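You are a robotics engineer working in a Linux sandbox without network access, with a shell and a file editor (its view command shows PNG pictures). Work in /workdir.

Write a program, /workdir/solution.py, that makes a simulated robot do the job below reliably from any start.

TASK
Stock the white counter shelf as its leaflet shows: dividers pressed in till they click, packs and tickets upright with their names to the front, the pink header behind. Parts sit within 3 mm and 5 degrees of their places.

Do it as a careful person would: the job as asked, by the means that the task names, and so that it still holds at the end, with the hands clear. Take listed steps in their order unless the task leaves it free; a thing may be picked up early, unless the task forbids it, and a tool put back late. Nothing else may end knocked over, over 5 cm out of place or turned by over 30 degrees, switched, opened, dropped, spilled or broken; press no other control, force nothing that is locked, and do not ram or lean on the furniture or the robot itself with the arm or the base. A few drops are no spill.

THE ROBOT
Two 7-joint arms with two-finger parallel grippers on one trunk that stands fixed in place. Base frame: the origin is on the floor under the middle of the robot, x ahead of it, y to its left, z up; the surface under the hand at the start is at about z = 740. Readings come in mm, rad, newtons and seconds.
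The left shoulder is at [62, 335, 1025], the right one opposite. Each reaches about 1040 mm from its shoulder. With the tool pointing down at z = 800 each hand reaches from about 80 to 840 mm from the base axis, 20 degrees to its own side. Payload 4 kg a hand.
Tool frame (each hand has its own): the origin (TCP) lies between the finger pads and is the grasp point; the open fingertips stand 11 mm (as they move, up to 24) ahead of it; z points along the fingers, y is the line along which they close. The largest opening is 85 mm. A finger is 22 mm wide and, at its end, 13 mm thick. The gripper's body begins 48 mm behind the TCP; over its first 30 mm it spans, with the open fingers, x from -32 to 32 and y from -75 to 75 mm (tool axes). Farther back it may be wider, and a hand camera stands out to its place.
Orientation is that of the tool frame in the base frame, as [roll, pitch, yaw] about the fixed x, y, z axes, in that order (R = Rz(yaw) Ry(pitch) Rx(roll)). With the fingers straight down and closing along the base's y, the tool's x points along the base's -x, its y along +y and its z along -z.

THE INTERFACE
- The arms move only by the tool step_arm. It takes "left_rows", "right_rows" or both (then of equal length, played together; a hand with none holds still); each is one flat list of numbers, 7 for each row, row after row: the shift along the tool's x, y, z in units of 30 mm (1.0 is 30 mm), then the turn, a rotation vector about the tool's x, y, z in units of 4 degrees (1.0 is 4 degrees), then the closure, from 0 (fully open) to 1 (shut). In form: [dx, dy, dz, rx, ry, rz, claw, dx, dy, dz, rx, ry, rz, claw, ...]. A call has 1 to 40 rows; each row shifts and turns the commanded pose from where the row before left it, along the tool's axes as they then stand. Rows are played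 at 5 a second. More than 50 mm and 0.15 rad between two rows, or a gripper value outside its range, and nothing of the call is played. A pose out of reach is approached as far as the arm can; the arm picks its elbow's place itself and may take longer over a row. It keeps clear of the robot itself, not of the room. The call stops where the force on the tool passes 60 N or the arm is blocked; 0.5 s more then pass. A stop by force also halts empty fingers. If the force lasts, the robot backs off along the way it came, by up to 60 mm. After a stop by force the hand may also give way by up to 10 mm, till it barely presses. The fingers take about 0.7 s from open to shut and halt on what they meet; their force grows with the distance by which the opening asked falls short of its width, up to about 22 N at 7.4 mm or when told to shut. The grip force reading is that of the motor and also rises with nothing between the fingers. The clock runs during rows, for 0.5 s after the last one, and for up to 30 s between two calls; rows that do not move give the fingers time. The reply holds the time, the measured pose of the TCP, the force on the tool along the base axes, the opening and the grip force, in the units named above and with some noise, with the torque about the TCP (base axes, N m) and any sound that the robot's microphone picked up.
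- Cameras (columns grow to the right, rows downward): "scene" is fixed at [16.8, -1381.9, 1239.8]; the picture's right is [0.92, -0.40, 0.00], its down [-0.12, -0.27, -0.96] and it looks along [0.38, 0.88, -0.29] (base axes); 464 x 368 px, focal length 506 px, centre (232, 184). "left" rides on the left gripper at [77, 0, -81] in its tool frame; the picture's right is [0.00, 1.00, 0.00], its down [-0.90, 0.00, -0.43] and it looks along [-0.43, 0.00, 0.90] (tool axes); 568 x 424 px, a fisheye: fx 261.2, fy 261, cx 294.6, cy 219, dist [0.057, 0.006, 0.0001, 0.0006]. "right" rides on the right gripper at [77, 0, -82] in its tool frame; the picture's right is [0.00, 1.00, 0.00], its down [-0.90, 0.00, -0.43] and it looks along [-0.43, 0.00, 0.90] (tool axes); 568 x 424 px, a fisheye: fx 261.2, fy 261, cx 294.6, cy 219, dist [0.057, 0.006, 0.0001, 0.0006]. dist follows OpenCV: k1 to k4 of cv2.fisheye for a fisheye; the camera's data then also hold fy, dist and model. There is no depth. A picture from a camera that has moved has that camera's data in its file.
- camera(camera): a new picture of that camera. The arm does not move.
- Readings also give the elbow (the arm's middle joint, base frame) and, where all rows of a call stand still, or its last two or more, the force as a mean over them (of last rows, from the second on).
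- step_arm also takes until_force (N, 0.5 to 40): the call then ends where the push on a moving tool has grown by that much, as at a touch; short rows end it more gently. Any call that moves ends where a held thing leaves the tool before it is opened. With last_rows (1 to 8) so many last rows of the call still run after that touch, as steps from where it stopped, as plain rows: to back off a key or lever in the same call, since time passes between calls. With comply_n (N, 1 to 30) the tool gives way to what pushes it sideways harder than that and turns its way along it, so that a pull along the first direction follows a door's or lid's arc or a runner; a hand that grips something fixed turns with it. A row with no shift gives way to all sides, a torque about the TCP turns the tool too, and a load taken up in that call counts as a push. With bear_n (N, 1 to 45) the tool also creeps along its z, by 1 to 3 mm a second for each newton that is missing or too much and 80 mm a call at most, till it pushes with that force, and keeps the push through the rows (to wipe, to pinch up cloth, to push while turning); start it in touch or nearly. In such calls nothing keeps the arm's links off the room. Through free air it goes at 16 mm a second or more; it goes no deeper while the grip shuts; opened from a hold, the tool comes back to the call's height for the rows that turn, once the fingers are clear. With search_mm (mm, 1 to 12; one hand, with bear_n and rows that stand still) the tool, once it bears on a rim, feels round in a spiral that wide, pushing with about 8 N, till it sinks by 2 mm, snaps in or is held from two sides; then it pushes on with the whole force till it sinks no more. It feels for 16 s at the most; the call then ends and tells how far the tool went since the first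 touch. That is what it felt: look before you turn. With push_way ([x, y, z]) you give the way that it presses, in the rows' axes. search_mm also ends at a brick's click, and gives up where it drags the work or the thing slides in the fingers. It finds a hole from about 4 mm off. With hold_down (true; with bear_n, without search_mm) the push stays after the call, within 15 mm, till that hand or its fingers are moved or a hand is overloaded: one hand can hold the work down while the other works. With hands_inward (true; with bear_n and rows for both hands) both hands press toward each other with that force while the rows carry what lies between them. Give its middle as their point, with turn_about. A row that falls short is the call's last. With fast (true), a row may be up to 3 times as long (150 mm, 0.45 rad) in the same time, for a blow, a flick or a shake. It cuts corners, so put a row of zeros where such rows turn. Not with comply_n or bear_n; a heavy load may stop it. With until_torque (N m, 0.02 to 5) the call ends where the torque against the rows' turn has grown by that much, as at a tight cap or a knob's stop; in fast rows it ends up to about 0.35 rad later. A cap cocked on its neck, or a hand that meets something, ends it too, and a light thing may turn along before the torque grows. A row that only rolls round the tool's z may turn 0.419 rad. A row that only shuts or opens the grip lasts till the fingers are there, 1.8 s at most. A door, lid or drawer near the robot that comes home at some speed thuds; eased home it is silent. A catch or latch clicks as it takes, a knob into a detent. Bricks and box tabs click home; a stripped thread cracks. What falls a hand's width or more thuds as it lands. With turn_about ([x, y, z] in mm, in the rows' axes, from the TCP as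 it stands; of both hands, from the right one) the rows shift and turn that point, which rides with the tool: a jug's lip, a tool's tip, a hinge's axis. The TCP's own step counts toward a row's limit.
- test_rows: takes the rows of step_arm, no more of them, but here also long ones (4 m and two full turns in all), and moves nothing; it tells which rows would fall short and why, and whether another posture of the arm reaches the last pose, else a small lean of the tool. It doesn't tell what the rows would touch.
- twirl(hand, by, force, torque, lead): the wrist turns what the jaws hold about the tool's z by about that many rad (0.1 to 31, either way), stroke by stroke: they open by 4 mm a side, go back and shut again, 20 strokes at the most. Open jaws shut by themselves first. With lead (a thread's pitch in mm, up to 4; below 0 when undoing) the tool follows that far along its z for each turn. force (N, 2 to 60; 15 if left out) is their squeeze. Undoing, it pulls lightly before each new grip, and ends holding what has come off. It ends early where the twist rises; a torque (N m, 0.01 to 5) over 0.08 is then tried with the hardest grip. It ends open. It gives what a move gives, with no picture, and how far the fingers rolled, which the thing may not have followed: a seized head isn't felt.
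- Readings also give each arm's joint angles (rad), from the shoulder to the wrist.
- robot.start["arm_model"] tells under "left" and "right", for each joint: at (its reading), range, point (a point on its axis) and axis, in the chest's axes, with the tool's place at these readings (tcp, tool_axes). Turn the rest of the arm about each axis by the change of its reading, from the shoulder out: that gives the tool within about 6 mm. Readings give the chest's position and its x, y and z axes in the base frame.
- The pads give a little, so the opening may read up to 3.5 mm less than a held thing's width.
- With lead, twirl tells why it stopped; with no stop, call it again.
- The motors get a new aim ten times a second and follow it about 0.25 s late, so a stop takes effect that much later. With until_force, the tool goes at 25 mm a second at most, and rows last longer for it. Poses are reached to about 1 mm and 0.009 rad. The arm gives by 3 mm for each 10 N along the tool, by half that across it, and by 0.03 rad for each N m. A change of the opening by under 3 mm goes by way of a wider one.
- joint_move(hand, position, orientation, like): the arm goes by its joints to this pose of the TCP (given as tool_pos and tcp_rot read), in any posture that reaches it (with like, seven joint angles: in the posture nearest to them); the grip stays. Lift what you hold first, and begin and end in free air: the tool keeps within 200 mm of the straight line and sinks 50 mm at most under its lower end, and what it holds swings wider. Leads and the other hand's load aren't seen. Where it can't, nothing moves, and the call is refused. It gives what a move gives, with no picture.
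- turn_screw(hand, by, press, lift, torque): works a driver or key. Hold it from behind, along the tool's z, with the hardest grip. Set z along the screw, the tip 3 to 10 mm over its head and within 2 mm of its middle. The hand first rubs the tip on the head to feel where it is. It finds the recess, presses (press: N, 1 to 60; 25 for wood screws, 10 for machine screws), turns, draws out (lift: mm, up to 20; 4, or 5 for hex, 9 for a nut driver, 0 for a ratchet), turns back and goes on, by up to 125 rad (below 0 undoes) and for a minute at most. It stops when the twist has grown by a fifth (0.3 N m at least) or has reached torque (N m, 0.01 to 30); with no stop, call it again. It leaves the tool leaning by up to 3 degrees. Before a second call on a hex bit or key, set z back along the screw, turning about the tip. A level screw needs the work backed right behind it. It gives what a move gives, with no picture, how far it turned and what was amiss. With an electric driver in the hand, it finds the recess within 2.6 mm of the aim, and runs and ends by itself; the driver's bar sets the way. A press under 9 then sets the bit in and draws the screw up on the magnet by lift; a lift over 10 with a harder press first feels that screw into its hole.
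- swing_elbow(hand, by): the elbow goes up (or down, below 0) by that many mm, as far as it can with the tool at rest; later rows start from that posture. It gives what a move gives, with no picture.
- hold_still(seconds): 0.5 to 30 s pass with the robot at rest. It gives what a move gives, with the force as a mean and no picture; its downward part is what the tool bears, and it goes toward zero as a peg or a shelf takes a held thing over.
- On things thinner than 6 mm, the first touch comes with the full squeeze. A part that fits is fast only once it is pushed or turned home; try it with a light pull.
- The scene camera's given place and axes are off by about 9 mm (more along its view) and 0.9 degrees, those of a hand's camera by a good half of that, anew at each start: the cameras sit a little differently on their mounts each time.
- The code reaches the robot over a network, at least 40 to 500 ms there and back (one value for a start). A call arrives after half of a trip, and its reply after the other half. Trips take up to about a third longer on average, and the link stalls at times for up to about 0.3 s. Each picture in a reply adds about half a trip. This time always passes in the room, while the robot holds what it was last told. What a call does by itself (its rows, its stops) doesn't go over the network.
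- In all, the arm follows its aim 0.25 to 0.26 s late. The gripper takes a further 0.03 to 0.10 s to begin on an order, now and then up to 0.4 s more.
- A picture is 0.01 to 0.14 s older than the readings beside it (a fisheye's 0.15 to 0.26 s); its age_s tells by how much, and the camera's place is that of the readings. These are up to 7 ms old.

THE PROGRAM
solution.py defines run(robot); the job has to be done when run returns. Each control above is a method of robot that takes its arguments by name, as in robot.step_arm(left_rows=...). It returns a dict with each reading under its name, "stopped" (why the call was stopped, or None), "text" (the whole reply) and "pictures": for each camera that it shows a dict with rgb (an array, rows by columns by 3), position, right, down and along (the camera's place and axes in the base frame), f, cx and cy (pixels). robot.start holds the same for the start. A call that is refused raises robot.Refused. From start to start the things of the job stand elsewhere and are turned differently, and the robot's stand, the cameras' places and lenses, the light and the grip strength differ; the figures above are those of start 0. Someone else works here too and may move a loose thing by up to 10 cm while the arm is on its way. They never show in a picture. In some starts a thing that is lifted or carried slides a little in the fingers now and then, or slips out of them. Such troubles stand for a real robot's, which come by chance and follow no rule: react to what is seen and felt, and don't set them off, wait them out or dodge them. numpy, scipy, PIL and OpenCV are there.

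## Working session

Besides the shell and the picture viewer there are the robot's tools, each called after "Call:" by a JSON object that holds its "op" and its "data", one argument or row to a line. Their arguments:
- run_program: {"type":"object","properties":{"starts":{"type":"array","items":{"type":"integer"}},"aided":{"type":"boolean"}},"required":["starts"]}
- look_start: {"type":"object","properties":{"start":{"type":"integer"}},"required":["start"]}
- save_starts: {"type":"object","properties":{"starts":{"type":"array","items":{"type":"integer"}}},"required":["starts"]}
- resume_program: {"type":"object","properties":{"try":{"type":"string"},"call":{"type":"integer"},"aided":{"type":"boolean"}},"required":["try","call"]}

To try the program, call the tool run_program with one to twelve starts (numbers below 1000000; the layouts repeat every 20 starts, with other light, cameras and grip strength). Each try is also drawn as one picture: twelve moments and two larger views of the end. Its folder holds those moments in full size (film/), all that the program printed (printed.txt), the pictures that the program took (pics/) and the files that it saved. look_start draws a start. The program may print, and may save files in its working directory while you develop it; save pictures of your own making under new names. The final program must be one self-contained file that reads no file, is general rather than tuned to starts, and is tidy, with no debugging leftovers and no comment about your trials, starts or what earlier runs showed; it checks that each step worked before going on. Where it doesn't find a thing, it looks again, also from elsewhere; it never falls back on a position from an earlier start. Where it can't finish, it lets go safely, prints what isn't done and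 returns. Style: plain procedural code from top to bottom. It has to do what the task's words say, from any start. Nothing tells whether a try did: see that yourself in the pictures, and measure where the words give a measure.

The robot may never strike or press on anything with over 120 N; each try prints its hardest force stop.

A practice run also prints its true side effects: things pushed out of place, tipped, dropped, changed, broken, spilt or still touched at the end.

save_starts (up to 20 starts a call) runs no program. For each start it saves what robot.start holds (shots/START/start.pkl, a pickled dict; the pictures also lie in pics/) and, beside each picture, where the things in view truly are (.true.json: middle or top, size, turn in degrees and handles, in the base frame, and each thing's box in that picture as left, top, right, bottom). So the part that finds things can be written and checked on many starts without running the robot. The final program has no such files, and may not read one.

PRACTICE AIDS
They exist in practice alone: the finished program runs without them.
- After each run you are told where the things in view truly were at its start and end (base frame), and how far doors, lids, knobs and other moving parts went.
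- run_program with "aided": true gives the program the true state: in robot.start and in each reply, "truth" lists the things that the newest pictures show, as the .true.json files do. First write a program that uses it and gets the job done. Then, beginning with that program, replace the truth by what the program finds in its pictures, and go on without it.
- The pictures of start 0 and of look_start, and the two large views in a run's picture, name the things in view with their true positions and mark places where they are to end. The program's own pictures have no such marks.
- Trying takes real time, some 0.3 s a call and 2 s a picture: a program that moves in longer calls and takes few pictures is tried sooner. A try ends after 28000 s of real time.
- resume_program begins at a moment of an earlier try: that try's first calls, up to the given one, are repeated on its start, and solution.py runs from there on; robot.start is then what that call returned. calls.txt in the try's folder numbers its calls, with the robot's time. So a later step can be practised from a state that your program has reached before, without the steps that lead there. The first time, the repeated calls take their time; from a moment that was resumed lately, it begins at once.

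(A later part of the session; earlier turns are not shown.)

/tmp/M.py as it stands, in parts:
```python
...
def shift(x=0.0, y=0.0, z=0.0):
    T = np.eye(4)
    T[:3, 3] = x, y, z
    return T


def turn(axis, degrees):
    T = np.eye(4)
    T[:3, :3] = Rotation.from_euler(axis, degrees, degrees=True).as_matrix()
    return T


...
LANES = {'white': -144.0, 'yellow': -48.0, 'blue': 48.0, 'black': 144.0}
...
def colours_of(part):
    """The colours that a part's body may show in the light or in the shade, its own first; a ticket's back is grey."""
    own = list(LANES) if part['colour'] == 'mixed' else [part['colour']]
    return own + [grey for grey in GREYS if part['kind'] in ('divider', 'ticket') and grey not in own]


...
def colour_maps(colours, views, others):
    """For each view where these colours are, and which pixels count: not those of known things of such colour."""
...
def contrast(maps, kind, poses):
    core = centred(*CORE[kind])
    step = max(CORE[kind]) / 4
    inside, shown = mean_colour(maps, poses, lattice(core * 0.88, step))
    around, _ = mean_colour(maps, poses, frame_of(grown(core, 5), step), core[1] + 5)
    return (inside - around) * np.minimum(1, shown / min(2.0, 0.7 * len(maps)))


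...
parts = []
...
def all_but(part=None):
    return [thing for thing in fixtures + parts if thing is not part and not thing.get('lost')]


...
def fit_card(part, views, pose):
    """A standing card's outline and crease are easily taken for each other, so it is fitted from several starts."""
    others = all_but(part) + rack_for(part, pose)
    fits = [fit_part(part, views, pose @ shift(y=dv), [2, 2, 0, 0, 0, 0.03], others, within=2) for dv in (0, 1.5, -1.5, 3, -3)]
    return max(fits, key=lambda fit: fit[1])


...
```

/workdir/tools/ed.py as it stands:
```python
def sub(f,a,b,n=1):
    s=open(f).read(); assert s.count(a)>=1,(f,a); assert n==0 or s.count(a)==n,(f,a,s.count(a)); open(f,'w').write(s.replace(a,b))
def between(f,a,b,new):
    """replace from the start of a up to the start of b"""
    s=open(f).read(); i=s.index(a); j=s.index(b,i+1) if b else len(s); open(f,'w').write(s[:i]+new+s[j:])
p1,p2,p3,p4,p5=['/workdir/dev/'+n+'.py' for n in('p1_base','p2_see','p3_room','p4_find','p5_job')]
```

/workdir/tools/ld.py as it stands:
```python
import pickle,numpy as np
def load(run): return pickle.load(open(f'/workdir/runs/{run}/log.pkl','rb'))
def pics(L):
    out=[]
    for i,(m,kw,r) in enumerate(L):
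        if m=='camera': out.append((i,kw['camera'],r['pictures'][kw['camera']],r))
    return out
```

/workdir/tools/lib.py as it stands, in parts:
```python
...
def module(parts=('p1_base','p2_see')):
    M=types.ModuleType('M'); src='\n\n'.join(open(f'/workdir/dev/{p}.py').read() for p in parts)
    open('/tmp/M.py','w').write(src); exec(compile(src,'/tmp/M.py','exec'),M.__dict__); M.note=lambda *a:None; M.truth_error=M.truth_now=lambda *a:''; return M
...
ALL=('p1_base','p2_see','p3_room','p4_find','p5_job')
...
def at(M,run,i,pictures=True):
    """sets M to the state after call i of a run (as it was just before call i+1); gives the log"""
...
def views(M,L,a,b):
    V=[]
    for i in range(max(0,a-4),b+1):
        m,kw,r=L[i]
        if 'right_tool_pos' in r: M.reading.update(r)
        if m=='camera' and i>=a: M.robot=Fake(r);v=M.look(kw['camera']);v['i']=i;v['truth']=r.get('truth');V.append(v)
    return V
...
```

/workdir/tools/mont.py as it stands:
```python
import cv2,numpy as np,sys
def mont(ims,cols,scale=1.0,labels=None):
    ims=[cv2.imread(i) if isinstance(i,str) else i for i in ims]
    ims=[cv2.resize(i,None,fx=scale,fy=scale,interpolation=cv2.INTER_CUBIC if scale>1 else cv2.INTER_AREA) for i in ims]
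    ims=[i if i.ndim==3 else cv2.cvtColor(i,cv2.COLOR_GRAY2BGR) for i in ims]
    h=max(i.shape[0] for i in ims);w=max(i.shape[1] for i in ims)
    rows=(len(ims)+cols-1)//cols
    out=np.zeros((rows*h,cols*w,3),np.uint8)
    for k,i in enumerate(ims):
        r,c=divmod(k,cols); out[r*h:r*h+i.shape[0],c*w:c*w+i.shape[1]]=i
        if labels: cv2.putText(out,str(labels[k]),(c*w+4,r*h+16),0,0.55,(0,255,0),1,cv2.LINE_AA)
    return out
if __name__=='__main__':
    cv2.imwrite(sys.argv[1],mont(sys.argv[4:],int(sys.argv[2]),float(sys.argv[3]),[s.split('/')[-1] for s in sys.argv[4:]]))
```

```bash
cd /workdir; cat dev/rec.py dev/xlib.py dev/x12.py dev/x13.py dev/x14.py; cat tools/check.py tools/t63.py tools/t60.py tools/t41.py; df -h . | tail -1
```

```text
# ---- development recorder (not part of the final program) ----
import pickle as _pickle, traceback as _tb, builtins as _b
_LOG = []
_TXT = []
def note(*a):
    _TXT.append('[%d] ' % (len(_LOG) - 1) + ' '.join(str(np.round(x, 2).tolist()) if isinstance(x, (np.ndarray, float, np.floating)) else str(x) for x in a))
def truth_error(part, pose):
    """truth minus belief, in the believed frame"""
    for m, kw, r in reversed(_LOG[-3:]):
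        c = [t for t in r.get('truth', []) if part['kind'] in t['name'] and (part['kind'] in ('divider', 'header') or part['colour'] in t['name'])]
        if c:
            t = min(c, key=lambda t: norm(np.subtract(t['centre'], pose[:3, 3])))
            d = apply(inv(pose), t['centre'])
            return 'T%s y%.0f t%s' % (np.round(d, 1).tolist(), (t['yaw'] - heading(pose) + 90) % 180 - 90, t['tilt'])
    return 'T?'
def truth_now(part):
    for m, kw, r in reversed(_LOG[-3:]):
        c = [t for t in r.get('truth', []) if part['kind'] in t['name'] and (part['kind'] in ('divider', 'header') or part['colour'] in t['name'])]
        if c:
            t = min(c, key=lambda t: norm(np.subtract(t['centre'], part['pose'][:3, 3])))
            return 'NOW %s yaw %s tilt %s' % (t['centre'], t['yaw'], t['tilt'])
    return 'NOW ?'
import time as _time
_STATES = []
def _snapshot():
    return dict(parts=[{k: (list(v) if isinstance(v, list) else v) for k, v in p.items()} for p in parts], shelf=shelf.get('pose'),
                fixtures=[dict(f) for f in fixtures[2:]], mount=dict(mount), wood_tone=dict(wood_tone), work_area=work_area.copy(),
                asked_opening=dict(asked_opening), heard=list(heard[-60:]), wound_up=set(globals().get('wound_up', ())))
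class _Rec:
    def __init__(self, r):
        self._r = r; self.start = r.start; self.Refused = r.Refused
        _LOG.append(('start', {}, r.start))
    def __getattr__(self, name):
        def f(**kw):
            _STATES.append(_snapshot())
            try:
                out = getattr(self._r, name)(**kw)
            except self._r.Refused as e:
                _LOG.append((name, kw, {'refused': str(e)})); note('REFUSED', name, e); raise
            _LOG.append((name, kw, out))
            extra = [l for l in out['text'].split('\n') if not l.startswith(('t:', 'left', 'right', 'chest', 'taken', 'stops so far', 'stopped in'))]
            if name != 'test_rows' and (extra or out.get('stopped')) and not (not extra and 'changed by as much' in out['stopped']): note('   >>', (out.get('stopped') or '')[:90], [e[:120] for e in extra])
            return out
        return f
_run = run
def run(robot):
    t0 = _time.time()
    try:
        _run(_Rec(robot))
    except Exception:
        _TXT.append(_tb.format_exc()); print(_tb.format_exc()[-700:])
    finally:
        note('END real', _time.time() - t0, 'cpu', _time.process_time(), 'sim', reading.get('t'))
        _pickle.dump(_LOG, open('log.pkl', 'wb')); _pickle.dump(_STATES, open('states.pkl', 'wb')); open('notes.txt', 'w').write('\n'.join(_TXT) + '\n')
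import numpy as np, pickle, time
from scipy.spatial.transform import Rotation as Rot
DOWN=np.diag([-1.,1.,-1.])
def Rz(a): return Rot.from_euler('z',a,degrees=True).as_matrix()
def Ry(a): return Rot.from_euler('y',a,degrees=True).as_matrix()
def Rx(a): return Rot.from_euler('x',a,degrees=True).as_matrix()
S={}
LOG=[]
def init(robot):
    S['robot']=robot; S['r']=robot.start; S['claw']={'left':0.,'right':0.}
    S['cmd']={h:pose(h) for h in('left','right')}
def pose(h):
    r=S['r']; return np.array(r[h+'_tool_pos'],float),Rot.from_euler('xyz',r[h+'_tcp_rot']).as_matrix()
def rows_to(h,p,R,claw,step=40,ang=0.13):
    p0,R0=S['cmd'][h]
    rv=Rot.from_matrix(R0.T@R).as_rotvec()
    n=max(1,int(np.ceil(max(np.linalg.norm(p-p0)/step,np.linalg.norm(rv)/ang))))
    rows=[];Rc=R0
    for i in range(n):
        rows.append(list(Rc.T@(p-p0)/n/30)+list(np.degrees(rv)/n/4)+[claw])
        Rc=Rc@Rot.from_rotvec(rv/n).as_matrix()
    return rows
def call(h,rows,**kw):
    r=S['robot'].step_arm(**{h+'_rows':[float(x) for row in rows for x in row]},**kw); S['r']=r; return r
def rep(h,tag):
    r=S['r'];q,Q=pose(h);p,R=S['cmd'][h]
    print(tag,h,q.round(1),'err',(q-p).round(1),np.degrees(Rot.from_matrix(Q@R.T).as_rotvec()).round(2),'F',r[h+'_ft_force'],'T',r[h+'_wrist_torque'],'w',r[h+'_gripper_width'],'g',r[h+'_grasp_force'],'t',r['t'],r['stopped'],[l for l in r['text'].split('\n') if not l.startswith(('t:','left_','right_','chest'))])
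def move(h,p,R=None,claw=None,step=40,still=3,**kw):
    p=np.array(p,float)
    if R is None: R=S['cmd'][h][1]
    if claw is None: claw=S['claw'][h]
    S['claw'][h]=claw
    rows=rows_to(h,p,R,claw,step)+[[0]*6+[claw]]*still
    for i in range(0,len(rows),40):
        r=call(h,rows[i:i+40],**kw)
        if r['stopped']: break
    S['cmd'][h]=(p,R)
    rep(h,'move')
    if r['stopped']: S['cmd'][h]=pose(h)
    return r
def still(h,n=2,claw=None,**kw):
    if claw is not None: S['claw'][h]=claw
    r=call(h,[[0]*6+[S['claw'][h]]]*n,**kw); rep(h,'still'); return r
def snap(h,tag=''):
    r=S['robot'].camera(camera=h)
    LOG.append(dict(tag=tag,hand=h,pic=r['pictures'][h],reply={k:v for k,v in r.items() if k!='pictures'},last={k:v for k,v in S['r'].items() if k!='pictures'}))
    return r
def campose(eye,target,up=(0,0,1),flip=False):
    """tool pose that puts the camera at eye, looking at target; picture down ~ up vector"""
    eye=np.array(eye,float);a=np.array(target,float)-eye;a/=np.linalg.norm(a)
    d=np.array(up,float);d=d-a*(a@d);d/=np.linalg.norm(d)
    C=np.c_[np.cross(d,a),d,a]
    T=np.array([[0,1,0],[-.9026,0,-.4305],[-.4305,0,.9026]]).T
    R=C@T.T; R=Rot.from_matrix(R).as_matrix()
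    return eye-R@np.array([77,0,-81.]),R
def dump():
    pickle.dump(LOG,open('log.pkl','wb'))


# dev: practise recovery by opening the fingers during some carries, and by misplacing some packs
_P = {'divider': 0.25, 'pack': 0.15, 'ticket': 0.55, 'header': 0.8}
_RNG = []
ROUNDS, ATTEMPTS = 2, 3
def _rng():
    if not _RNG:
        _RNG.append(np.random.default_rng(int(abs(shelf['pose'][0, 3]) * 1000) + 7))
    return _RNG[0]
_carry = carry
def carry(part, goal):
    if part.get('drops', 0) or _rng().random() > _P[part['kind']]:
        if not part.get('drops'):
            part['drops'] = 0
        return _carry(part, goal)
    part['drops'] = 1
    hand = part['hand']
    poses = way_through(hand, route(part, goal), 30)
    k = int(_rng().integers(3, max(4, len(poses) - 1)))
    if k > 36:
        play(hand, poses[:k - 10]); poses = poses[k - 10:]; k = 10
    poses = (poses + poses[-1:] * 4)[:k + 3]
    rows = np.reshape(rows_through(hand, poses), (-1, 7))
    rows[k - 1:, 6] = max(0, 1 - (part['width'] + 16) / 85)
    note('PRACTICE DROP', name(part), k, (poses[k] @ part['held'])[:3, 3])
    take(robot.step_arm(**{hand + '_rows': rows.ravel().tolist()}))
    raise Mishap('practice drop')
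_put_in_lane = put_in_lane
def put_in_lane(part):
    if not part.get('skewed') and _rng().random() < 0.08:
        d = _rng().choice([-3.0, 3.0])
        note('PRACTICE SKEW', name(part), d)
        part['held'] = part['held'] @ shift(x=d)
    part['skewed'] = True
    _put_in_lane(part)


# dev: practise recovery of cards by opening the fingers during carries; packs are skipped
_P = {'divider': 0.0, 'pack': 0.0, 'ticket': 0.9, 'header': 0.9}
_RNG = []
ROUNDS, ATTEMPTS = 2, 4
def _rng():
    if not _RNG:
        _RNG.append(np.random.default_rng(int(abs(shelf['pose'][0, 3]) * 1000) + 11))
    return _RNG[0]
_carry = carry
def carry(part, goal):
    if part.get('drops', 0) or _rng().random() > _P[part['kind']]:
        return _carry(part, goal)
    part['drops'] = 1
    hand = part['hand']
    poses = way_through(hand, route(part, goal), 30)
    k = int(_rng().integers(5, min(15, len(poses) - 1)))
    poses = (poses + poses[-1:] * 4)[:k + 3]
    rows = np.reshape(rows_through(hand, poses), (-1, 7))
    rows[k - 1:, 6] = max(0, 1 - (part['width'] + 16) / 85)
    note('PRACTICE DROP', name(part), k, (poses[k] @ part['held'])[:3, 3])
    take(robot.step_arm(**{hand + '_rows': rows.ravel().tolist()}))
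    raise Mishap('practice drop')
_stock = stock
def stock(kind):
    if kind != 'pack':
        _stock(kind)


# dev: practise recovery by opening the fingers during some carries, and by turning a front pack at the end
_P = {'divider': 0.2, 'pack': 0.1, 'ticket': 0.35, 'header': 0.4}
_RNG = []
def _rng():
    if not _RNG:
        _RNG.append(np.random.default_rng(int(abs(shelf['pose'][0, 3]) * 1000) + 13))
    return _RNG[0]
_carry = carry
def carry(part, goal):
    if part.get('drops', 0) or _rng().random() > _P[part['kind']]:
        return _carry(part, goal)
    part['drops'] = 1
    hand = part['hand']
    poses = way_through(hand, route(part, goal), 30)
    k = int(_rng().integers(5, max(6, len(poses) - 4)))
    if k > 36:
        play(hand, poses[:k - 10]); poses = poses[k - 10:]; k = 10
    poses = (poses + poses[-1:] * 4)[:k + 3]
    rows = np.reshape(rows_through(hand, poses), (-1, 7))
    rows[k - 1:, 6] = max(0, 1 - (part['width'] + 16) / 85)
    note('PRACTICE DROP', name(part), k, (poses[k] @ part['held'])[:3, 3])
    take(robot.step_arm(**{hand + '_rows': rows.ravel().tolist()}))
    raise Mishap('practice drop')
_check_all = check_all
def check_all():
    front = [p for p in parts if p['kind'] == 'pack' and p['done'] and p['place'][1] < 0]
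    p = front[int(_rng().integers(len(front)))]
    pose = p['pose']
    p['pose'] = pose @ shift(x=_rng().choice([-24, 24]))
    note('PRACTICE TURN', name(p))
    with suppress(Mishap):
        drag(p, pose[:3, 1] * _rng().choice([-4.5, 4.5]))
    p['pose'] = pose
    _check_all()
"""end accuracy from the truth of aided runs (small.pkl), or from the text of a run_program reply"""
import re,ast,sys
import numpy as np
LANES={'white':-144,'yellow':-48,'blue':48,'black':144}
def places(n):
    u=LANES.get(n.split()[0])
    if 'shelf' in n: return [(0,-2,45)]
    if 'divider' in n: return [(96,0,37),(0,0,37),(-96,0,37)]
    if 'pack' in n: return [(u,29,56),(u,-29,56)]
    if 'ticket' in n: return [(u,-75,29)]
    return [(0,68,106)]
def judge(things):
    sh=[t for t in things if 'shelf' in t['name']][0]
    x=np.array([*sh['centre'][:2],np.radians(sh['yaw'])])
    def local(x,t):
        c,s=np.cos(x[2]),np.sin(x[2]);d=np.subtract(t['centre'][:2],x[:2])
        p=np.array([c*d[0]+s*d[1],-s*d[0]+c*d[1],t['centre'][2]-740]);return min((p-q for q in places(t['name'])),key=np.linalg.norm)
    from scipy.optimize import least_squares
    W=lambda n:2.0 if 'shelf' in n else 1.7 if 'divider' in n else 1.0 if 'ticket' in n else 0.8 if 'header' in n else 0.3
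    x=least_squares(lambda x:np.r_[np.concatenate([W(t['name'])*local(x,t)[:2] for t in things]),(np.degrees(x[2])-sh['yaw'])*1.5],x,loss='soft_l1').x
    out=[]
    for t in things:
        a=t['yaw']-np.degrees(x[2]);a=(a+90)%180-90 if 'divider' in t['name'] or 'header' in t['name'] else (a+180)%360-180
        out.append((t['name'],local(x,t),a,t.get('tilt',0),t))
    return x,out
def report(label,things):
    x,out=judge(things);w=max(out,key=lambda o:np.linalg.norm(o[1]));a=max(out,key=lambda o:max(abs(o[2]),o[3]))
    bad=[(o[0],o[1].round(1).tolist(),round(o[2],1),o[3]) for o in out if np.linalg.norm(o[1])>2.4 or max(abs(o[2]),o[3])>3.5]
    print(label,len(out),'things; worst %.1f mm (%s), %.1f deg (%s)'%(np.linalg.norm(w[1]),w[0],max(abs(a[2]),a[3]),a[0]),bad or '')
    return x,out
def final_truth(L):
    d=[]
    for m,kw,r in reversed(L[-16:]):
        for t in r.get('truth',[]):
            if not any(u['name']==t['name'] and np.linalg.norm(np.subtract(u['centre'],t['centre']))<20 for u in d): d.append(t)
    return d
if __name__=='__main__':
    from small import *
    rows=[]
    for run in runs(sys.argv[1]):
        x,out=report(run,final_truth(small(run)))
        if 'stocked' not in open(f'/workdir/runs/{run}/printed.txt').read(): continue
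        ms=[(m[1],ast.literal_eval(m[2])) for l in open(f'/workdir/runs/{run}/notes.txt') for m in [re.match(r'\[\d+\] measure (\w+) pack (\[.*?\]).*',l)] if m][:-8]
        for c in LANES:
            two=sorted([o for o in out if o[0]==c+' travel pack'],key=lambda o:-o[4]['centre'][0])
            mine=[m[1] for m in ms if m[0]==c]
            rows.append((*two[0][1][:2],*two[1][1][:2],*(np.array(mine[-1][:2])-two[1][1][:2])))
    r=np.array(rows);print('rear u v, front u v, measured-true (front) u v');print(r.mean(0).round(2),r.std(0).round(2))
"""rectified faces of the packs in the survey"""
from lib import *
M=module(ALL);rows=[]
for run in sys.argv[1:]:
    L=load(run);cams=[i for i,l in enumerate(L[:90]) if l[0]=='camera'][:27]
    L=at(M,run,cams[-1]+1);V=views(M,L,cams[10],cams[-1]);row=[]
    for col in M.LANES:
        P=[p for p in M.parts if M.name(p)==col+' pack']
        for face in('back','front','top'):
            X,Z=np.meshgrid(np.arange(-38,38,.5),np.arange(36,-36,-.5))
            G={'back':np.dstack([-X,0*X+21.5,Z]),'front':np.dstack([X,0*X-21.5,Z]),'top':np.dstack([X,Z,0*X+35.5])}[face];n={'back':[0,1,0],'front':[0,-1,0],'top':[0,0,1]}[face]
            best=None
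            for p in P:
                for v in V:
                    o=M.apply(M.inv(p['pose']),M.eye(v)[:3,3]);px=M.project(v,M.apply(p['pose'],G))
                    ok=M.sample(M.clear_pixels(v),px,cv2.INTER_NEAREST).mean()>.95 and M.in_the_way(v,M.apply(p['pose'],G[::20,::20].reshape(-1,3)),[q for q in M.parts if q is not p]).mean()<.1
                    s=(o@n)/np.linalg.norm(o)**3*ok
                    if best is None or s>best[0]: best=s,M.sample(v['picture']['rgb'],px)[...,::-1]
            row.append(best[1])
    rows.append(np.hstack(row))
cv2.imwrite('/workdir/view/a.png',np.vstack(rows))
"""tones of the tickets and the wood in the survey"""
from lib import *
import glob
M=module(ALL)
for run in sys.argv[1:]:
    L=load(run);cams=[i for i,l in enumerate(L[:90]) if l[0]=='camera'][:27]
    L=at(M,run,cams[-1]+1);V=views(M,L,cams[-3],cams[-1]);w=M.wood_tone['right']
    t=[t for v in V for t in v['truth'] if 'yellow lane ticket' in t['name']][0];P=M.shift(*t['centre'])@M.turn('z',t['yaw'])
    v=V[-1];f=M.face_tones('ticket',v,P[None])[0].reshape(-1,3);f=f[f[:,2]>np.median(f[:,2])]
    wood=M.sample(v['tones'],M.project(v,M.apply(P,M.lattice(M.box(-40,40,25,45,-26,-26),5))[None]))[0]
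    rack=M.sample(v['tones'],M.project(v,M.apply(P,M.lattice(M.box(-40,40,-15,-10,-18,-18),5))[None]))[0]
    c=M.contrast(M.colour_maps(['yellow'],V,[]),'ticket',P[None])[0];q=M.fit_part(dict(kind='ticket',colour='yellow'),V,P,[2,2,0,0,0,.03],M.rack_for(dict(kind='ticket'),P),within=2)[1]
    print(run,'w',w.round(2),'face',(np.median(f,0)-w).round(2),'wood',(np.median(wood,0)-w).round(2),'rack',(np.median(rack,0)-w).round(2),'c %.2f q %.2f'%(c,q),flush=True)
"""offline: find_near again for each recorded find_again (runs with faces in their states)"""
from lib import *
import re,time
M=module(ALL);N=[];M.note=lambda *a:N.append(a)
def cases(run,word):
    for l in open(f'/workdir/runs/{run}/notes.txt'):
        m=re.match(r'\[(\d+)\] again (\w+ ?\w*) \[.*?\] \S+ \S+ (\S+)',l)
        if m and re.search(word,m[2]):
            i=int(m[1]);L=at(M,run,i-1)
            cams=[j for j in range(i-14,i+1) if L[j][0]=='camera'][-4:]
            V=views(M,L,cams[0],i)
            c=[p for p in M.parts if M.name(p)==m[2].strip() and p['place'] and not p['done']]
            mid=np.mean([v['tool'][:2,3] for v in V],0)
            p=min(c,key=lambda p:np.linalg.norm(p['pose'][:2,3]-mid))
            tr=[t for v in V for t in v['truth'] or [] if p['kind'] in t['name'] and (p['colour'] in t['name'] or p['kind']=='divider')]
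            yield i,float(m[3]),p,V,tr,mid
if __name__=='__main__':
  for run in sys.argv[2:]:
    for i,m0,p,V,tr,mid in cases(run,sys.argv[1]):
        p['lost']=True;N.clear();t0=time.time()
        match,pose=M.find_near(p,V,mid,130)
        t=min(tr,key=lambda t:np.linalg.norm(t['centre']-pose[:3,3])) if tr else None
        flips=[pose,pose@M.HALF_TURN,pose@M.turn('x',180),pose@M.turn('y',180)]
        pm=[round(float(M.print_match(p,f,V,unseen=-1)),2) for f in flips] if 'face' in p else None
        xa=np.degrees(np.arctan2(pose[1,0],pose[0,0]))
        print(run[4:],i,M.name(p),'%.2f (%.2f)'%(match,m0),t and (pose[:3,3]-t['centre']).round(1),t and round((xa-t['yaw']+180)%360-180),round(M.tilt(pose)),t and t['tilt'],pm,'%.0fs'%(time.time()-t0),flush=True)
/dev/vda        252G   11G   71G  14% /
```

```bash
cd /workdir/tools; cat > t64.py <<'E'
"""next_in_rack: contrast and quality for true and false neighbours"""
from lib import *
import glob
M=module(ALL)
for run in sys.argv[1:]:
    L=load(run);cams=[i for i,l in enumerate(L[:100]) if l[0]=='camera']
    cams=[i for i in cams if any('ticket' in t['name'] for t in L[i][2].get('truth',[]))]
    allc=[i for i,l in enumerate(L[:100]) if l[0]=='camera']
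    # the three ticket views are those taken lowest with heading 0
    tv=[i for i in allc if L[i][1]['camera']=='right' and abs(L[i][2]['right_tool_pos'][2]-860)<14][:3]
    L=at(M,run,tv[-1]-1);V=views(M,L,tv[0],tv[-1])
    T={t['name']:t for v in V for t in v['truth'] if 'lane ticket' in t['name']}
    P=sorted([M.shift(*t['centre'])@M.turn('z',t['yaw']) for t in T.values()],key=lambda p:p[1,3])
    M.parts[:]=[p for p in M.parts if p['kind']!='ticket']
    part=dict(kind='ticket',colour='mixed');maps=M.colour_maps(M.colours_of(part),V,M.all_but(part));out=[]
    step=(P[-1]-P[0])[:3,3]/3
    for g in [M.shift(*-step)@P[0]]+P+[M.shift(*step)@P[-1]]:
        pose,q=M.fit_card(part,V,g@M.shift(.7,.7));out.append('%5.2f/%.2f'%(M.contrast(maps,'ticket',pose[None])[0],q))
    print(run,*out,flush=True)
E
python - <<'E'
from ed import *
sub(p2,"""    own = list(LANES) if part['colour'] == 'mixed' else [part['colour']]
    return own + [grey""","""    own = list(LANES) if part['colour'] == 'mixed' else [part['colour']]
    own += ['ochre'] * ('yellow' in own)
    return own + [grey""")
E
ls ../runs/02[2-7]*/states.pkl | wc -l; export OMP_NUM_THREADS=1; time python t64.py 027_start93 027_start98 027_start99 022_start13 022_start14 022_start15 022_start17 022_start18 022_start2 022_start5 022_start8 023_start10 023_start12 023_start15 023_start19 023_start3 023_start6 2>&1 | tail -30
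```

```text
35
Traceback (most recent call last):
  File "/workdir/tools/t64.py", line 10, in <module>
    tv=[i for i in allc if L[i][1]['camera']=='right' and abs(L[i][2]['right_tool_pos'][2]-860)<14][:3]
                                                              ~~~~~~~^^^^^^^^^^^^^^^^^^
KeyError: 'right_tool_pos'
real	0m0.482s
user	0m0.334s
sys	0m0.097s
```

```bash
cd /workdir/tools; sed -i "s/abs(L\[i\]\[2\]\['right_tool_pos'\]\[2\]-860)<14/abs(L[i-1][2].get('right_tool_pos',[0,0,0])[2]-860)<14/" t64.py;  export OMP_NUM_THREADS=1; time python t64.py 027_start93 027_start98 027_start99 022_start13 022_start14 022_start15 022_start17 022_start18 022_start2 022_start5 022_start8 023_start10 023_start12 023_start15 023_start19 023_start3 023_start6 2>&1 | tail -30; ls ../runs/02[0-7]*/states.pkl | cut -d/ -f3 | tr '\n' ' '
```

```text
027_start93  0.14/0.20  0.69/0.94  0.79/0.96  0.54/0.83  0.52/0.97 -0.11/0.32
027_start98 -0.07/0.12  0.70/0.94  0.72/0.93  0.60/0.74  0.53/0.97 -0.14/0.10
027_start99 -0.25/0.09  0.64/0.93  0.57/0.94  0.49/0.92  0.75/0.97 -0.07/0.20
022_start13  0.13/0.06  0.70/0.98  0.77/1.00  0.50/0.59  0.74/0.85 -0.14/0.07
022_start14 -0.08/0.10  0.77/0.95  0.81/0.95  0.55/0.71  0.78/0.94 -0.16/0.00
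022_start15  0.09/0.10  0.76/0.74  0.78/0.70  0.51/0.66  0.74/0.83 -0.15/0.45
022_start17  0.12/0.06  0.79/0.92  0.82/0.97  0.47/0.72  0.70/0.98 -0.09/0.11
022_start18 -0.09/0.05  0.73/0.97  0.75/0.99  0.50/0.82  0.77/0.98 -0.14/0.40
022_start2  0.03/0.07  0.69/0.96  0.62/0.90  0.51/0.80  0.72/0.97 -0.16/0.16
022_start5 -0.21/0.06  0.82/0.97  0.75/0.96  0.56/0.52  0.66/0.94 -0.22/0.13
022_start8  0.03/0.09  0.72/0.94  0.80/0.99  0.53/0.71  0.76/0.91 -0.16/0.00
023_start10 -0.06/0.00  0.62/0.85  0.57/0.67  0.52/0.78  0.71/0.93 -0.14/0.32
023_start12 -0.20/0.08  0.64/0.95  0.57/0.92  0.45/0.56  0.65/0.98 -0.17/0.20
023_start15  0.02/0.13  0.77/0.96  0.76/0.97  0.56/0.79  0.76/0.96 -0.16/0.43
023_start19 -0.19/0.06  0.79/0.96  0.71/0.97  0.51/0.85  0.69/0.97 -0.08/0.10
023_start3 -0.11/0.00  0.75/0.93  0.74/0.91  0.30/0.64  0.72/0.98 -0.08/0.10
023_start6  0.16/0.12  0.64/0.94  0.71/0.93  0.43/0.82  0.68/0.97 -0.15/0.15
021_start0 021_start1 021_start11 021_start3 022_start13 022_start14 022_start15 022_start17 022_start18 022_start2 022_start5 022_start8 023_start10 023_start12 023_start15 023_start19 023_start3 023_start6 024_start60 024_start61 024_start62 024_start63 024_start64 024_start65 024_start66 024_start67 024_start68 024_start69 025_start70 025_start71 025_start73 025_start74 025_start76 025_start77 025_start78 025_start79 027_start93 027_start98 027_start99 
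real	0m22.289s
user	0m16.753s
sys	0m5.278s
```

```bash
cd /workdir; grep -n "shelf \|leaflet" runs/027_start98/notes.txt | head -30; grep -n "shelf \|leaflet" runs/027_start93/notes.txt | head -12; for r in runs/02[1-7]*/notes.txt; do echo -n "$(echo $r | cut -d/ -f2) $(grep -c '\] shelf left' $r)/$(grep -c '\] shelf right' $r); "; done
```

```text
1:[6] leaflet [105.0, 5.0] 3.47
2:[13] shelf left [477.36, -104.11] -89.64 0.11 [-1.64, 1.67, -19.44] [-0.37, -1.91, 2.1]
3:[13] shelf left [469.3, -86.93] -87.74 0.0 [0.0, 0.0, 0.0] [0.0, 0.0, 0.0]
4:[13] shelf left [513.45, -100.84] -90.27 0.42 [-8.34, 7.65, -28.75] [3.87, 19.33, 16.57]
5:[13] shelf left [438.22, -103.16] -98.22 0.07 [2.16, -2.52, 13.94] [-6.32, 9.53, 5.11]
6:[13] shelf left [466.39, -187.39] -88.86 0.0 [0.0, 0.0, 0.0] [0.0, 0.0, 0.0]
7:[13] shelf left [483.91, -25.36] -82.17 0.11 [2.96, -9.67, 12.74] [1.43, 21.2, 7.77]
8:[17] leaflet [100.0, 15.0] 4.57
9:[23] shelf left [514.63, -106.48] -89.56 0.91 [-1.36, 2.01, -2.91] [1.06, 5.91, -2.87]
10:[23] leaflet [100.0, 10.0] 4.84
11:[34] shelf right [516.16, -107.36] -89.51 0.93 [-2.73, -6.62, 3.23] [-5.55, -6.1, 6.21]
12:[34] leaflet [100.0, 10.0] 4.57
49:[95] shelf check [-0.0, 0.12] -0.04 0.87
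57:[117] shelf check [-0.32, -0.02] 0.01 0.87
66:[148] shelf check [0.14, -0.12] 0.04 0.88
72:[176] shelf check [-0.04, -0.13] 0.03 0.9
80:[202] shelf check [0.12, -0.09] 0.01 0.92
99:[252] shelf check [0.06, 0.04] -0.06 0.92
107:[276] shelf check [0.02, -0.03] -0.03 0.93
115:[303] shelf check [-0.1, 0.22] -0.0 0.84
123:[328] shelf check [-0.11, -0.22] 0.04 0.77
131:[356] shelf check [-2.26, -6.43] 2.06 0.38
154:[418] shelf check [0.44, -0.99] -0.32 0.61
163:[438] shelf check [-0.54, 1.27] 0.37 0.72
172:[456] shelf check [-0.39, -0.22] -0.02 0.69
182:[478] shelf check [-2.4, -5.61] 2.07 0.32
191:[500] shelf check [0.37, 0.25] -0.01 0.67
200:[521] shelf check [0.38, -0.31] -0.08 0.73
203:[529] shelf check [0.37, -0.8] -0.37 0.53
1:[6] leaflet [80.0, -5.0] 3.22
2:[13] shelf left [475.29, -156.42] -93.76 0.1 [-2.21, 0.01, -17.98] [5.2, 0.44, 4.96]
3:[13] shelf left [518.37, -163.9] -94.45 0.91 [3.21, -1.89, -3.74] [2.49, -20.36, 15.42]
4:[13] leaflet [105.0, 15.0] 4.17
5:[24] shelf right [520.58, -163.44] -93.35 0.94 [2.2, 2.09, -8.49] [-13.14, -4.4, -2.84]
6:[24] leaflet [105.0, 15.0] 4.7
021_start0 1/1; 021_start1 1/1; 021_start11 1/1; 021_start3 1/1; 022_start13 1/1; 022_start14 1/1; 022_start15 1/1; 022_start17 3/1; 022_start18 1/1; 022_start2 1/1; 022_start5 4/1; 022_start8 1/1; 023_start10 1/1; 023_start12 1/1; 023_start15 1/1; 023_start19 1/1; 023_start3 1/1; 023_start6 1/1; 024_start60 1/1; 024_start61 1/1; 024_start62 1/1; 024_start63 1/1; 024_start64 1/1; 024_start65 1/1; 024_start66 1/1; 024_start67 5/1; 024_start68 1/1; 024_start69 1/1; 025_start70 1/1; 025_start71 1/1; 025_start73 2/1; 025_start74 1/1; 025_start76 4/1; 025_start77 1/1; 025_start78 1/1; 025_start79 1/1; 027_start93 2/1; 027_start98 7/1; 027_start99 1/1; 
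```

```bash
cd /workdir/tools; cat > t65.py <<'E'
import re,glob,ast,numpy as np
R=[]
for f in sorted(glob.glob('/workdir/runs/02[1-7]*/notes.txt')):
    r=[(int(m[1]),*ast.literal_eval(m[2]),float(m[3]),float(m[4])) for l in open(f) for m in [re.match(r'\[(\d+)\] shelf check (\[.*?\]) (\S+) (\S+)',l)] if m]
    r=np.array(r)
    if len(r):
        big=r[(np.hypot(r[:,1],r[:,2])>.8)|(abs(r[:,3])>.25)|(r[:,4]<.62)]
        print(f.split('/')[3],len(r),'q %.2f'%np.median(r[:,4]),[tuple(b.tolist()) for b in big]);R.append(r)
E
python t65.py
```

```text
021_start0 23 q 0.80 [(648.0, 0.05, -0.08, -0.07, 0.55), (676.0, 0.19, -0.16, -0.08, 0.57), (749.0, 0.09, -0.17, -0.01, 0.39), (815.0, 0.09, -0.81, 0.15, 0.54)]
021_start1 22 q 0.75 [(621.0, -0.28, 0.14, -0.02, 0.58), (650.0, -0.05, -0.15, -0.09, 0.59), (676.0, -0.23, -0.11, -0.06, 0.54), (708.0, -0.09, -1.59, -0.22, 0.48)]
021_start11 17 q 0.88 []
021_start3 49 q 0.60 [(870.0, -0.27, 0.13, -0.03, 0.57), (882.0, -0.3, -0.18, -0.08, 0.57), (895.0, -0.38, -0.13, 0.01, 0.59), (910.0, -0.47, -0.08, -0.07, 0.58), (921.0, -0.33, 0.15, 0.02, 0.58), (936.0, -0.31, 0.29, 0.02, 0.55), (947.0, -0.38, 0.15, -0.02, 0.6), (958.0, 0.06, 0.12, 0.02, 0.58), (973.0, 0.28, -0.34, -0.02, 0.59), (985.0, 0.16, -0.07, -0.0, 0.59), (1015.0, 0.07, -0.02, 0.02, 0.57), (1030.0, 0.23, -0.25, -0.02, 0.58), (1041.0, -0.08, 0.01, -0.02, 0.59), (1052.0, 0.24, 0.05, 0.03, 0.58), (1065.0, 0.05, -0.21, -0.04, 0.6), (1078.0, 0.05, 0.48, 0.08, 0.6), (1089.0, 0.08, -0.15, -0.02, 0.6), (1100.0, 0.05, 0.3, 0.11, 0.58), (1111.0, 0.09, 0.42, 0.09, 0.6), (1122.0, -0.08, -0.17, -0.04, 0.57), (1146.0, -0.01, -0.31, -0.05, 0.58), (1157.0, 0.0, -0.31, -0.05, 0.57), (1168.0, -0.04, -0.29, -0.05, 0.58), (1179.0, -0.13, -0.24, -0.03, 0.56), (1191.0, -0.06, -0.16, -0.03, 0.58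), (1203.0, 0.04, -0.01, -0.02, 0.57), (1215.0, 0.15, -0.57, -0.12, 0.57), (1228.0, -0.02, -0.19, -0.04, 0.58), (1240.0, -0.14, -0.06, -0.01, 0.56), (1251.0, -0.02, -0.14, -0.04, 0.6)]
022_start13 19 q 0.83 [(453.0, -0.14, 0.02, 0.04, 0.58), (501.0, 0.05, -1.19, -0.05, 0.61), (505.0, 0.08, 1.14, 0.05, 0.61)]
022_start14 21 q 0.84 [(248.0, -0.77, -0.47, 0.09, 0.84), (258.0, 0.72, 0.6, -0.1, 0.86), (692.0, -0.3, -0.35, 0.14, 0.54), (765.0, -0.28, -0.43, 0.34, 0.34), (831.0, -0.02, -1.45, -0.09, 0.53), (839.0, 0.01, 0.61, 0.14, 0.59)]
022_start15 17 q 0.85 []
022_start17 23 q 0.75 [(530.0, -0.15, -0.09, 0.11, 0.55), (590.0, 0.09, 0.13, 0.08, 0.59), (598.0, -0.0, -1.39, -0.08, 0.48), (602.0, 0.48, -1.42, -0.15, 0.43), (655.0, 0.57, -1.41, -0.13, 0.42), (659.0, 0.15, 0.06, 0.04, 0.61)]
022_start18 21 q 0.91 [(673.0, -0.21, 0.91, 0.11, 0.8)]
022_start2 21 q 0.91 []
022_start5 20 q 0.82 [(719.0, 0.11, -0.66, -0.02, 0.53), (778.0, 0.01, 0.05, 0.05, 0.61), (786.0, 0.2, -1.21, -0.16, 0.51)]
022_start8 21 q 0.82 [(639.0, 0.27, -0.31, -0.08, 0.48), (695.0, -0.54, -0.13, 0.39, 0.44), (777.0, 0.21, -0.09, 0.04, 0.61), (785.0, -0.02, -0.95, -0.13, 0.58), (803.0, -0.19, 0.33, 0.08, 0.55)]
023_start10 9 q 0.81 []
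023_start12 10 q 0.78 [(254.0, 0.6, -0.65, -0.29, 0.77), (306.0, -0.48, 0.72, 0.13, 0.7)]
023_start15 9 q 0.82 []
023_start19 9 q 0.82 []
023_start3 10 q 0.82 []
023_start6 11 q 0.81 [(298.0, -0.54, 0.67, 0.13, 0.81)]
024_start60 18 q 0.79 [(535.0, 0.26, -0.63, -0.15, 0.6)]
024_start61 18 q 0.88 [(540.0, 0.29, -0.88, -0.12, 0.67)]
024_start62 18 q 0.87 [(492.0, -0.01, 0.05, -0.01, 0.61)]
024_start63 20 q 0.77 [(560.0, 0.17, -1.39, -0.22, 0.5), (564.0, 0.45, -1.12, -0.29, 0.49)]
024_start64 20 q 0.78 [(558.0, 0.05, 0.01, 0.07, 0.61), (606.0, 0.25, 0.53, -0.06, 0.55), (610.0, 0.01, 0.82, -0.0, 0.66)]
024_start65 17 q 0.89 []
024_start66 19 q 0.89 []
024_start67 22 q 0.80 [(608.0, -0.08, 0.02, -0.03, 0.59), (612.0, 0.12, -0.83, -0.31, 0.58), (623.0, -0.06, -0.66, -0.27, 0.59)]
024_start68 21 q 0.83 [(466.0, -0.2, -0.08, -0.05, 0.61), (513.0, 0.16, 0.03, -0.05, 0.58), (546.0, -0.15, -0.92, -0.12, 0.61)]
024_start69 22 q 0.82 [(521.0, -0.34, 0.09, 0.11, 0.59)]
025_start70 26 q 0.84 [(563.0, -0.08, -0.03, -0.05, 0.58), (573.0, -0.02, -0.11, -0.09, 0.6), (589.0, -0.12, 0.21, 0.01, 0.6), (601.0, 0.35, 0.27, -0.01, 0.6)]
025_start71 28 q 0.86 [(647.0, 0.87, -0.19, 0.03, 0.59), (661.0, 0.14, -0.87, 0.21, 0.64), (689.0, 0.19, -0.16, -0.02, 0.61), (693.0, 0.42, 0.77, -0.16, 0.84), (720.0, 0.04, 0.8, -0.24, 0.85), (732.0, 0.47, 0.93, -0.23, 0.85)]
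025_start73 25 q 0.80 [(623.0, -0.01, 0.22, 0.05, 0.55), (639.0, -0.11, -0.09, -0.04, 0.57), (651.0, -0.02, 0.28, 0.1, 0.53), (663.0, 0.11, 0.38, 0.05, 0.54)]
025_start74 25 q 0.87 [(633.0, -0.49, -0.92, 0.29, 0.63), (637.0, 0.11, 0.84, -0.32, 0.57), (650.0, 0.06, 0.86, -0.39, 0.59), (654.0, 0.29, 0.86, -0.31, 0.87), (662.0, -0.2, -0.73, 0.25, 0.58), (674.0, -0.19, -0.75, 0.23, 0.61)]
025_start76 29 q 0.79 [(400.0, -0.32, -0.72, 0.45, 0.67), (485.0, 0.26, 0.8, -0.33, 0.75), (560.0, 0.0, 0.0, 0.0, 0.0), (622.0, -0.28, -0.97, 0.34, 0.59), (626.0, 0.29, -0.83, -0.29, 0.57), (637.0, -0.26, 0.09, 0.01, 0.53), (649.0, -0.24, -1.19, 0.2, 0.63), (660.0, 0.24, 1.42, -0.19, 0.5), (664.0, -0.19, 1.28, -0.2, 0.77), (672.0, 0.07, -0.92, 0.32, 0.56)]
025_start77 26 q 0.68 [(452.0, -0.53, 0.77, 0.17, 0.66), (566.0, 0.23, -0.33, -0.18, 0.52), (673.0, -0.28, 0.2, 0.11, 0.59), (723.0, 0.57, -1.2, -0.52, 0.41), (762.0, 0.1, -2.04, -0.03, 0.54), (766.0, -0.04, -1.63, -0.07, 0.5), (781.0, 0.03, -1.76, -0.07, 0.5), (793.0, -0.01, -1.97, 0.04, 0.56), (805.0, 0.17, -1.92, 0.04, 0.54)]
025_start78 25 q 0.77 [(507.0, -0.42, -0.18, -0.11, 0.55), (525.0, -0.7, 0.07, 0.03, 0.6), (545.0, -0.37, 0.11, -0.04, 0.57), (580.0, -0.02, 0.17, 0.03, 0.61), (595.0, -0.01, -2.07, -0.09, 0.59), (599.0, 0.08, -1.44, -0.19, 0.48), (612.0, 0.25, -1.59, -0.17, 0.47), (635.0, -0.01, -1.73, -0.03, 0.59), (647.0, -0.03, -1.84, 0.01, 0.6)]
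025_start79 32 q 0.76 [(638.0, 0.12, -0.12, -0.03, 0.57), (784.0, -0.25, -1.26, 0.31, 0.56), (788.0, -0.14, -0.9, 0.03, 0.54), (802.0, -0.14, -0.86, 0.17, 0.57), (814.0, -0.32, -1.13, 0.3, 0.59), (951.0, -0.1, -0.99, 0.35, 0.55), (974.0, -0.4, -0.57, 0.17, 0.51), (996.0, -0.46, -0.68, 0.14, 0.5), (1006.0, -0.56, -0.69, 0.15, 0.47)]
027_start98 17 q 0.77 [(356.0, -2.26, -6.43, 2.06, 0.38), (418.0, 0.44, -0.99, -0.32, 0.61), (438.0, -0.54, 1.27, 0.37, 0.72), (478.0, -2.4, -5.61, 2.07, 0.32), (529.0, 0.37, -0.8, -0.37, 0.53)]
027_start99 24 q 0.87 [(518.0, -0.39, -0.69, 0.24, 0.56), (530.0, -0.07, -0.57, 0.41, 0.58), (542.0, 0.35, -0.12, 0.25, 0.54)]
```

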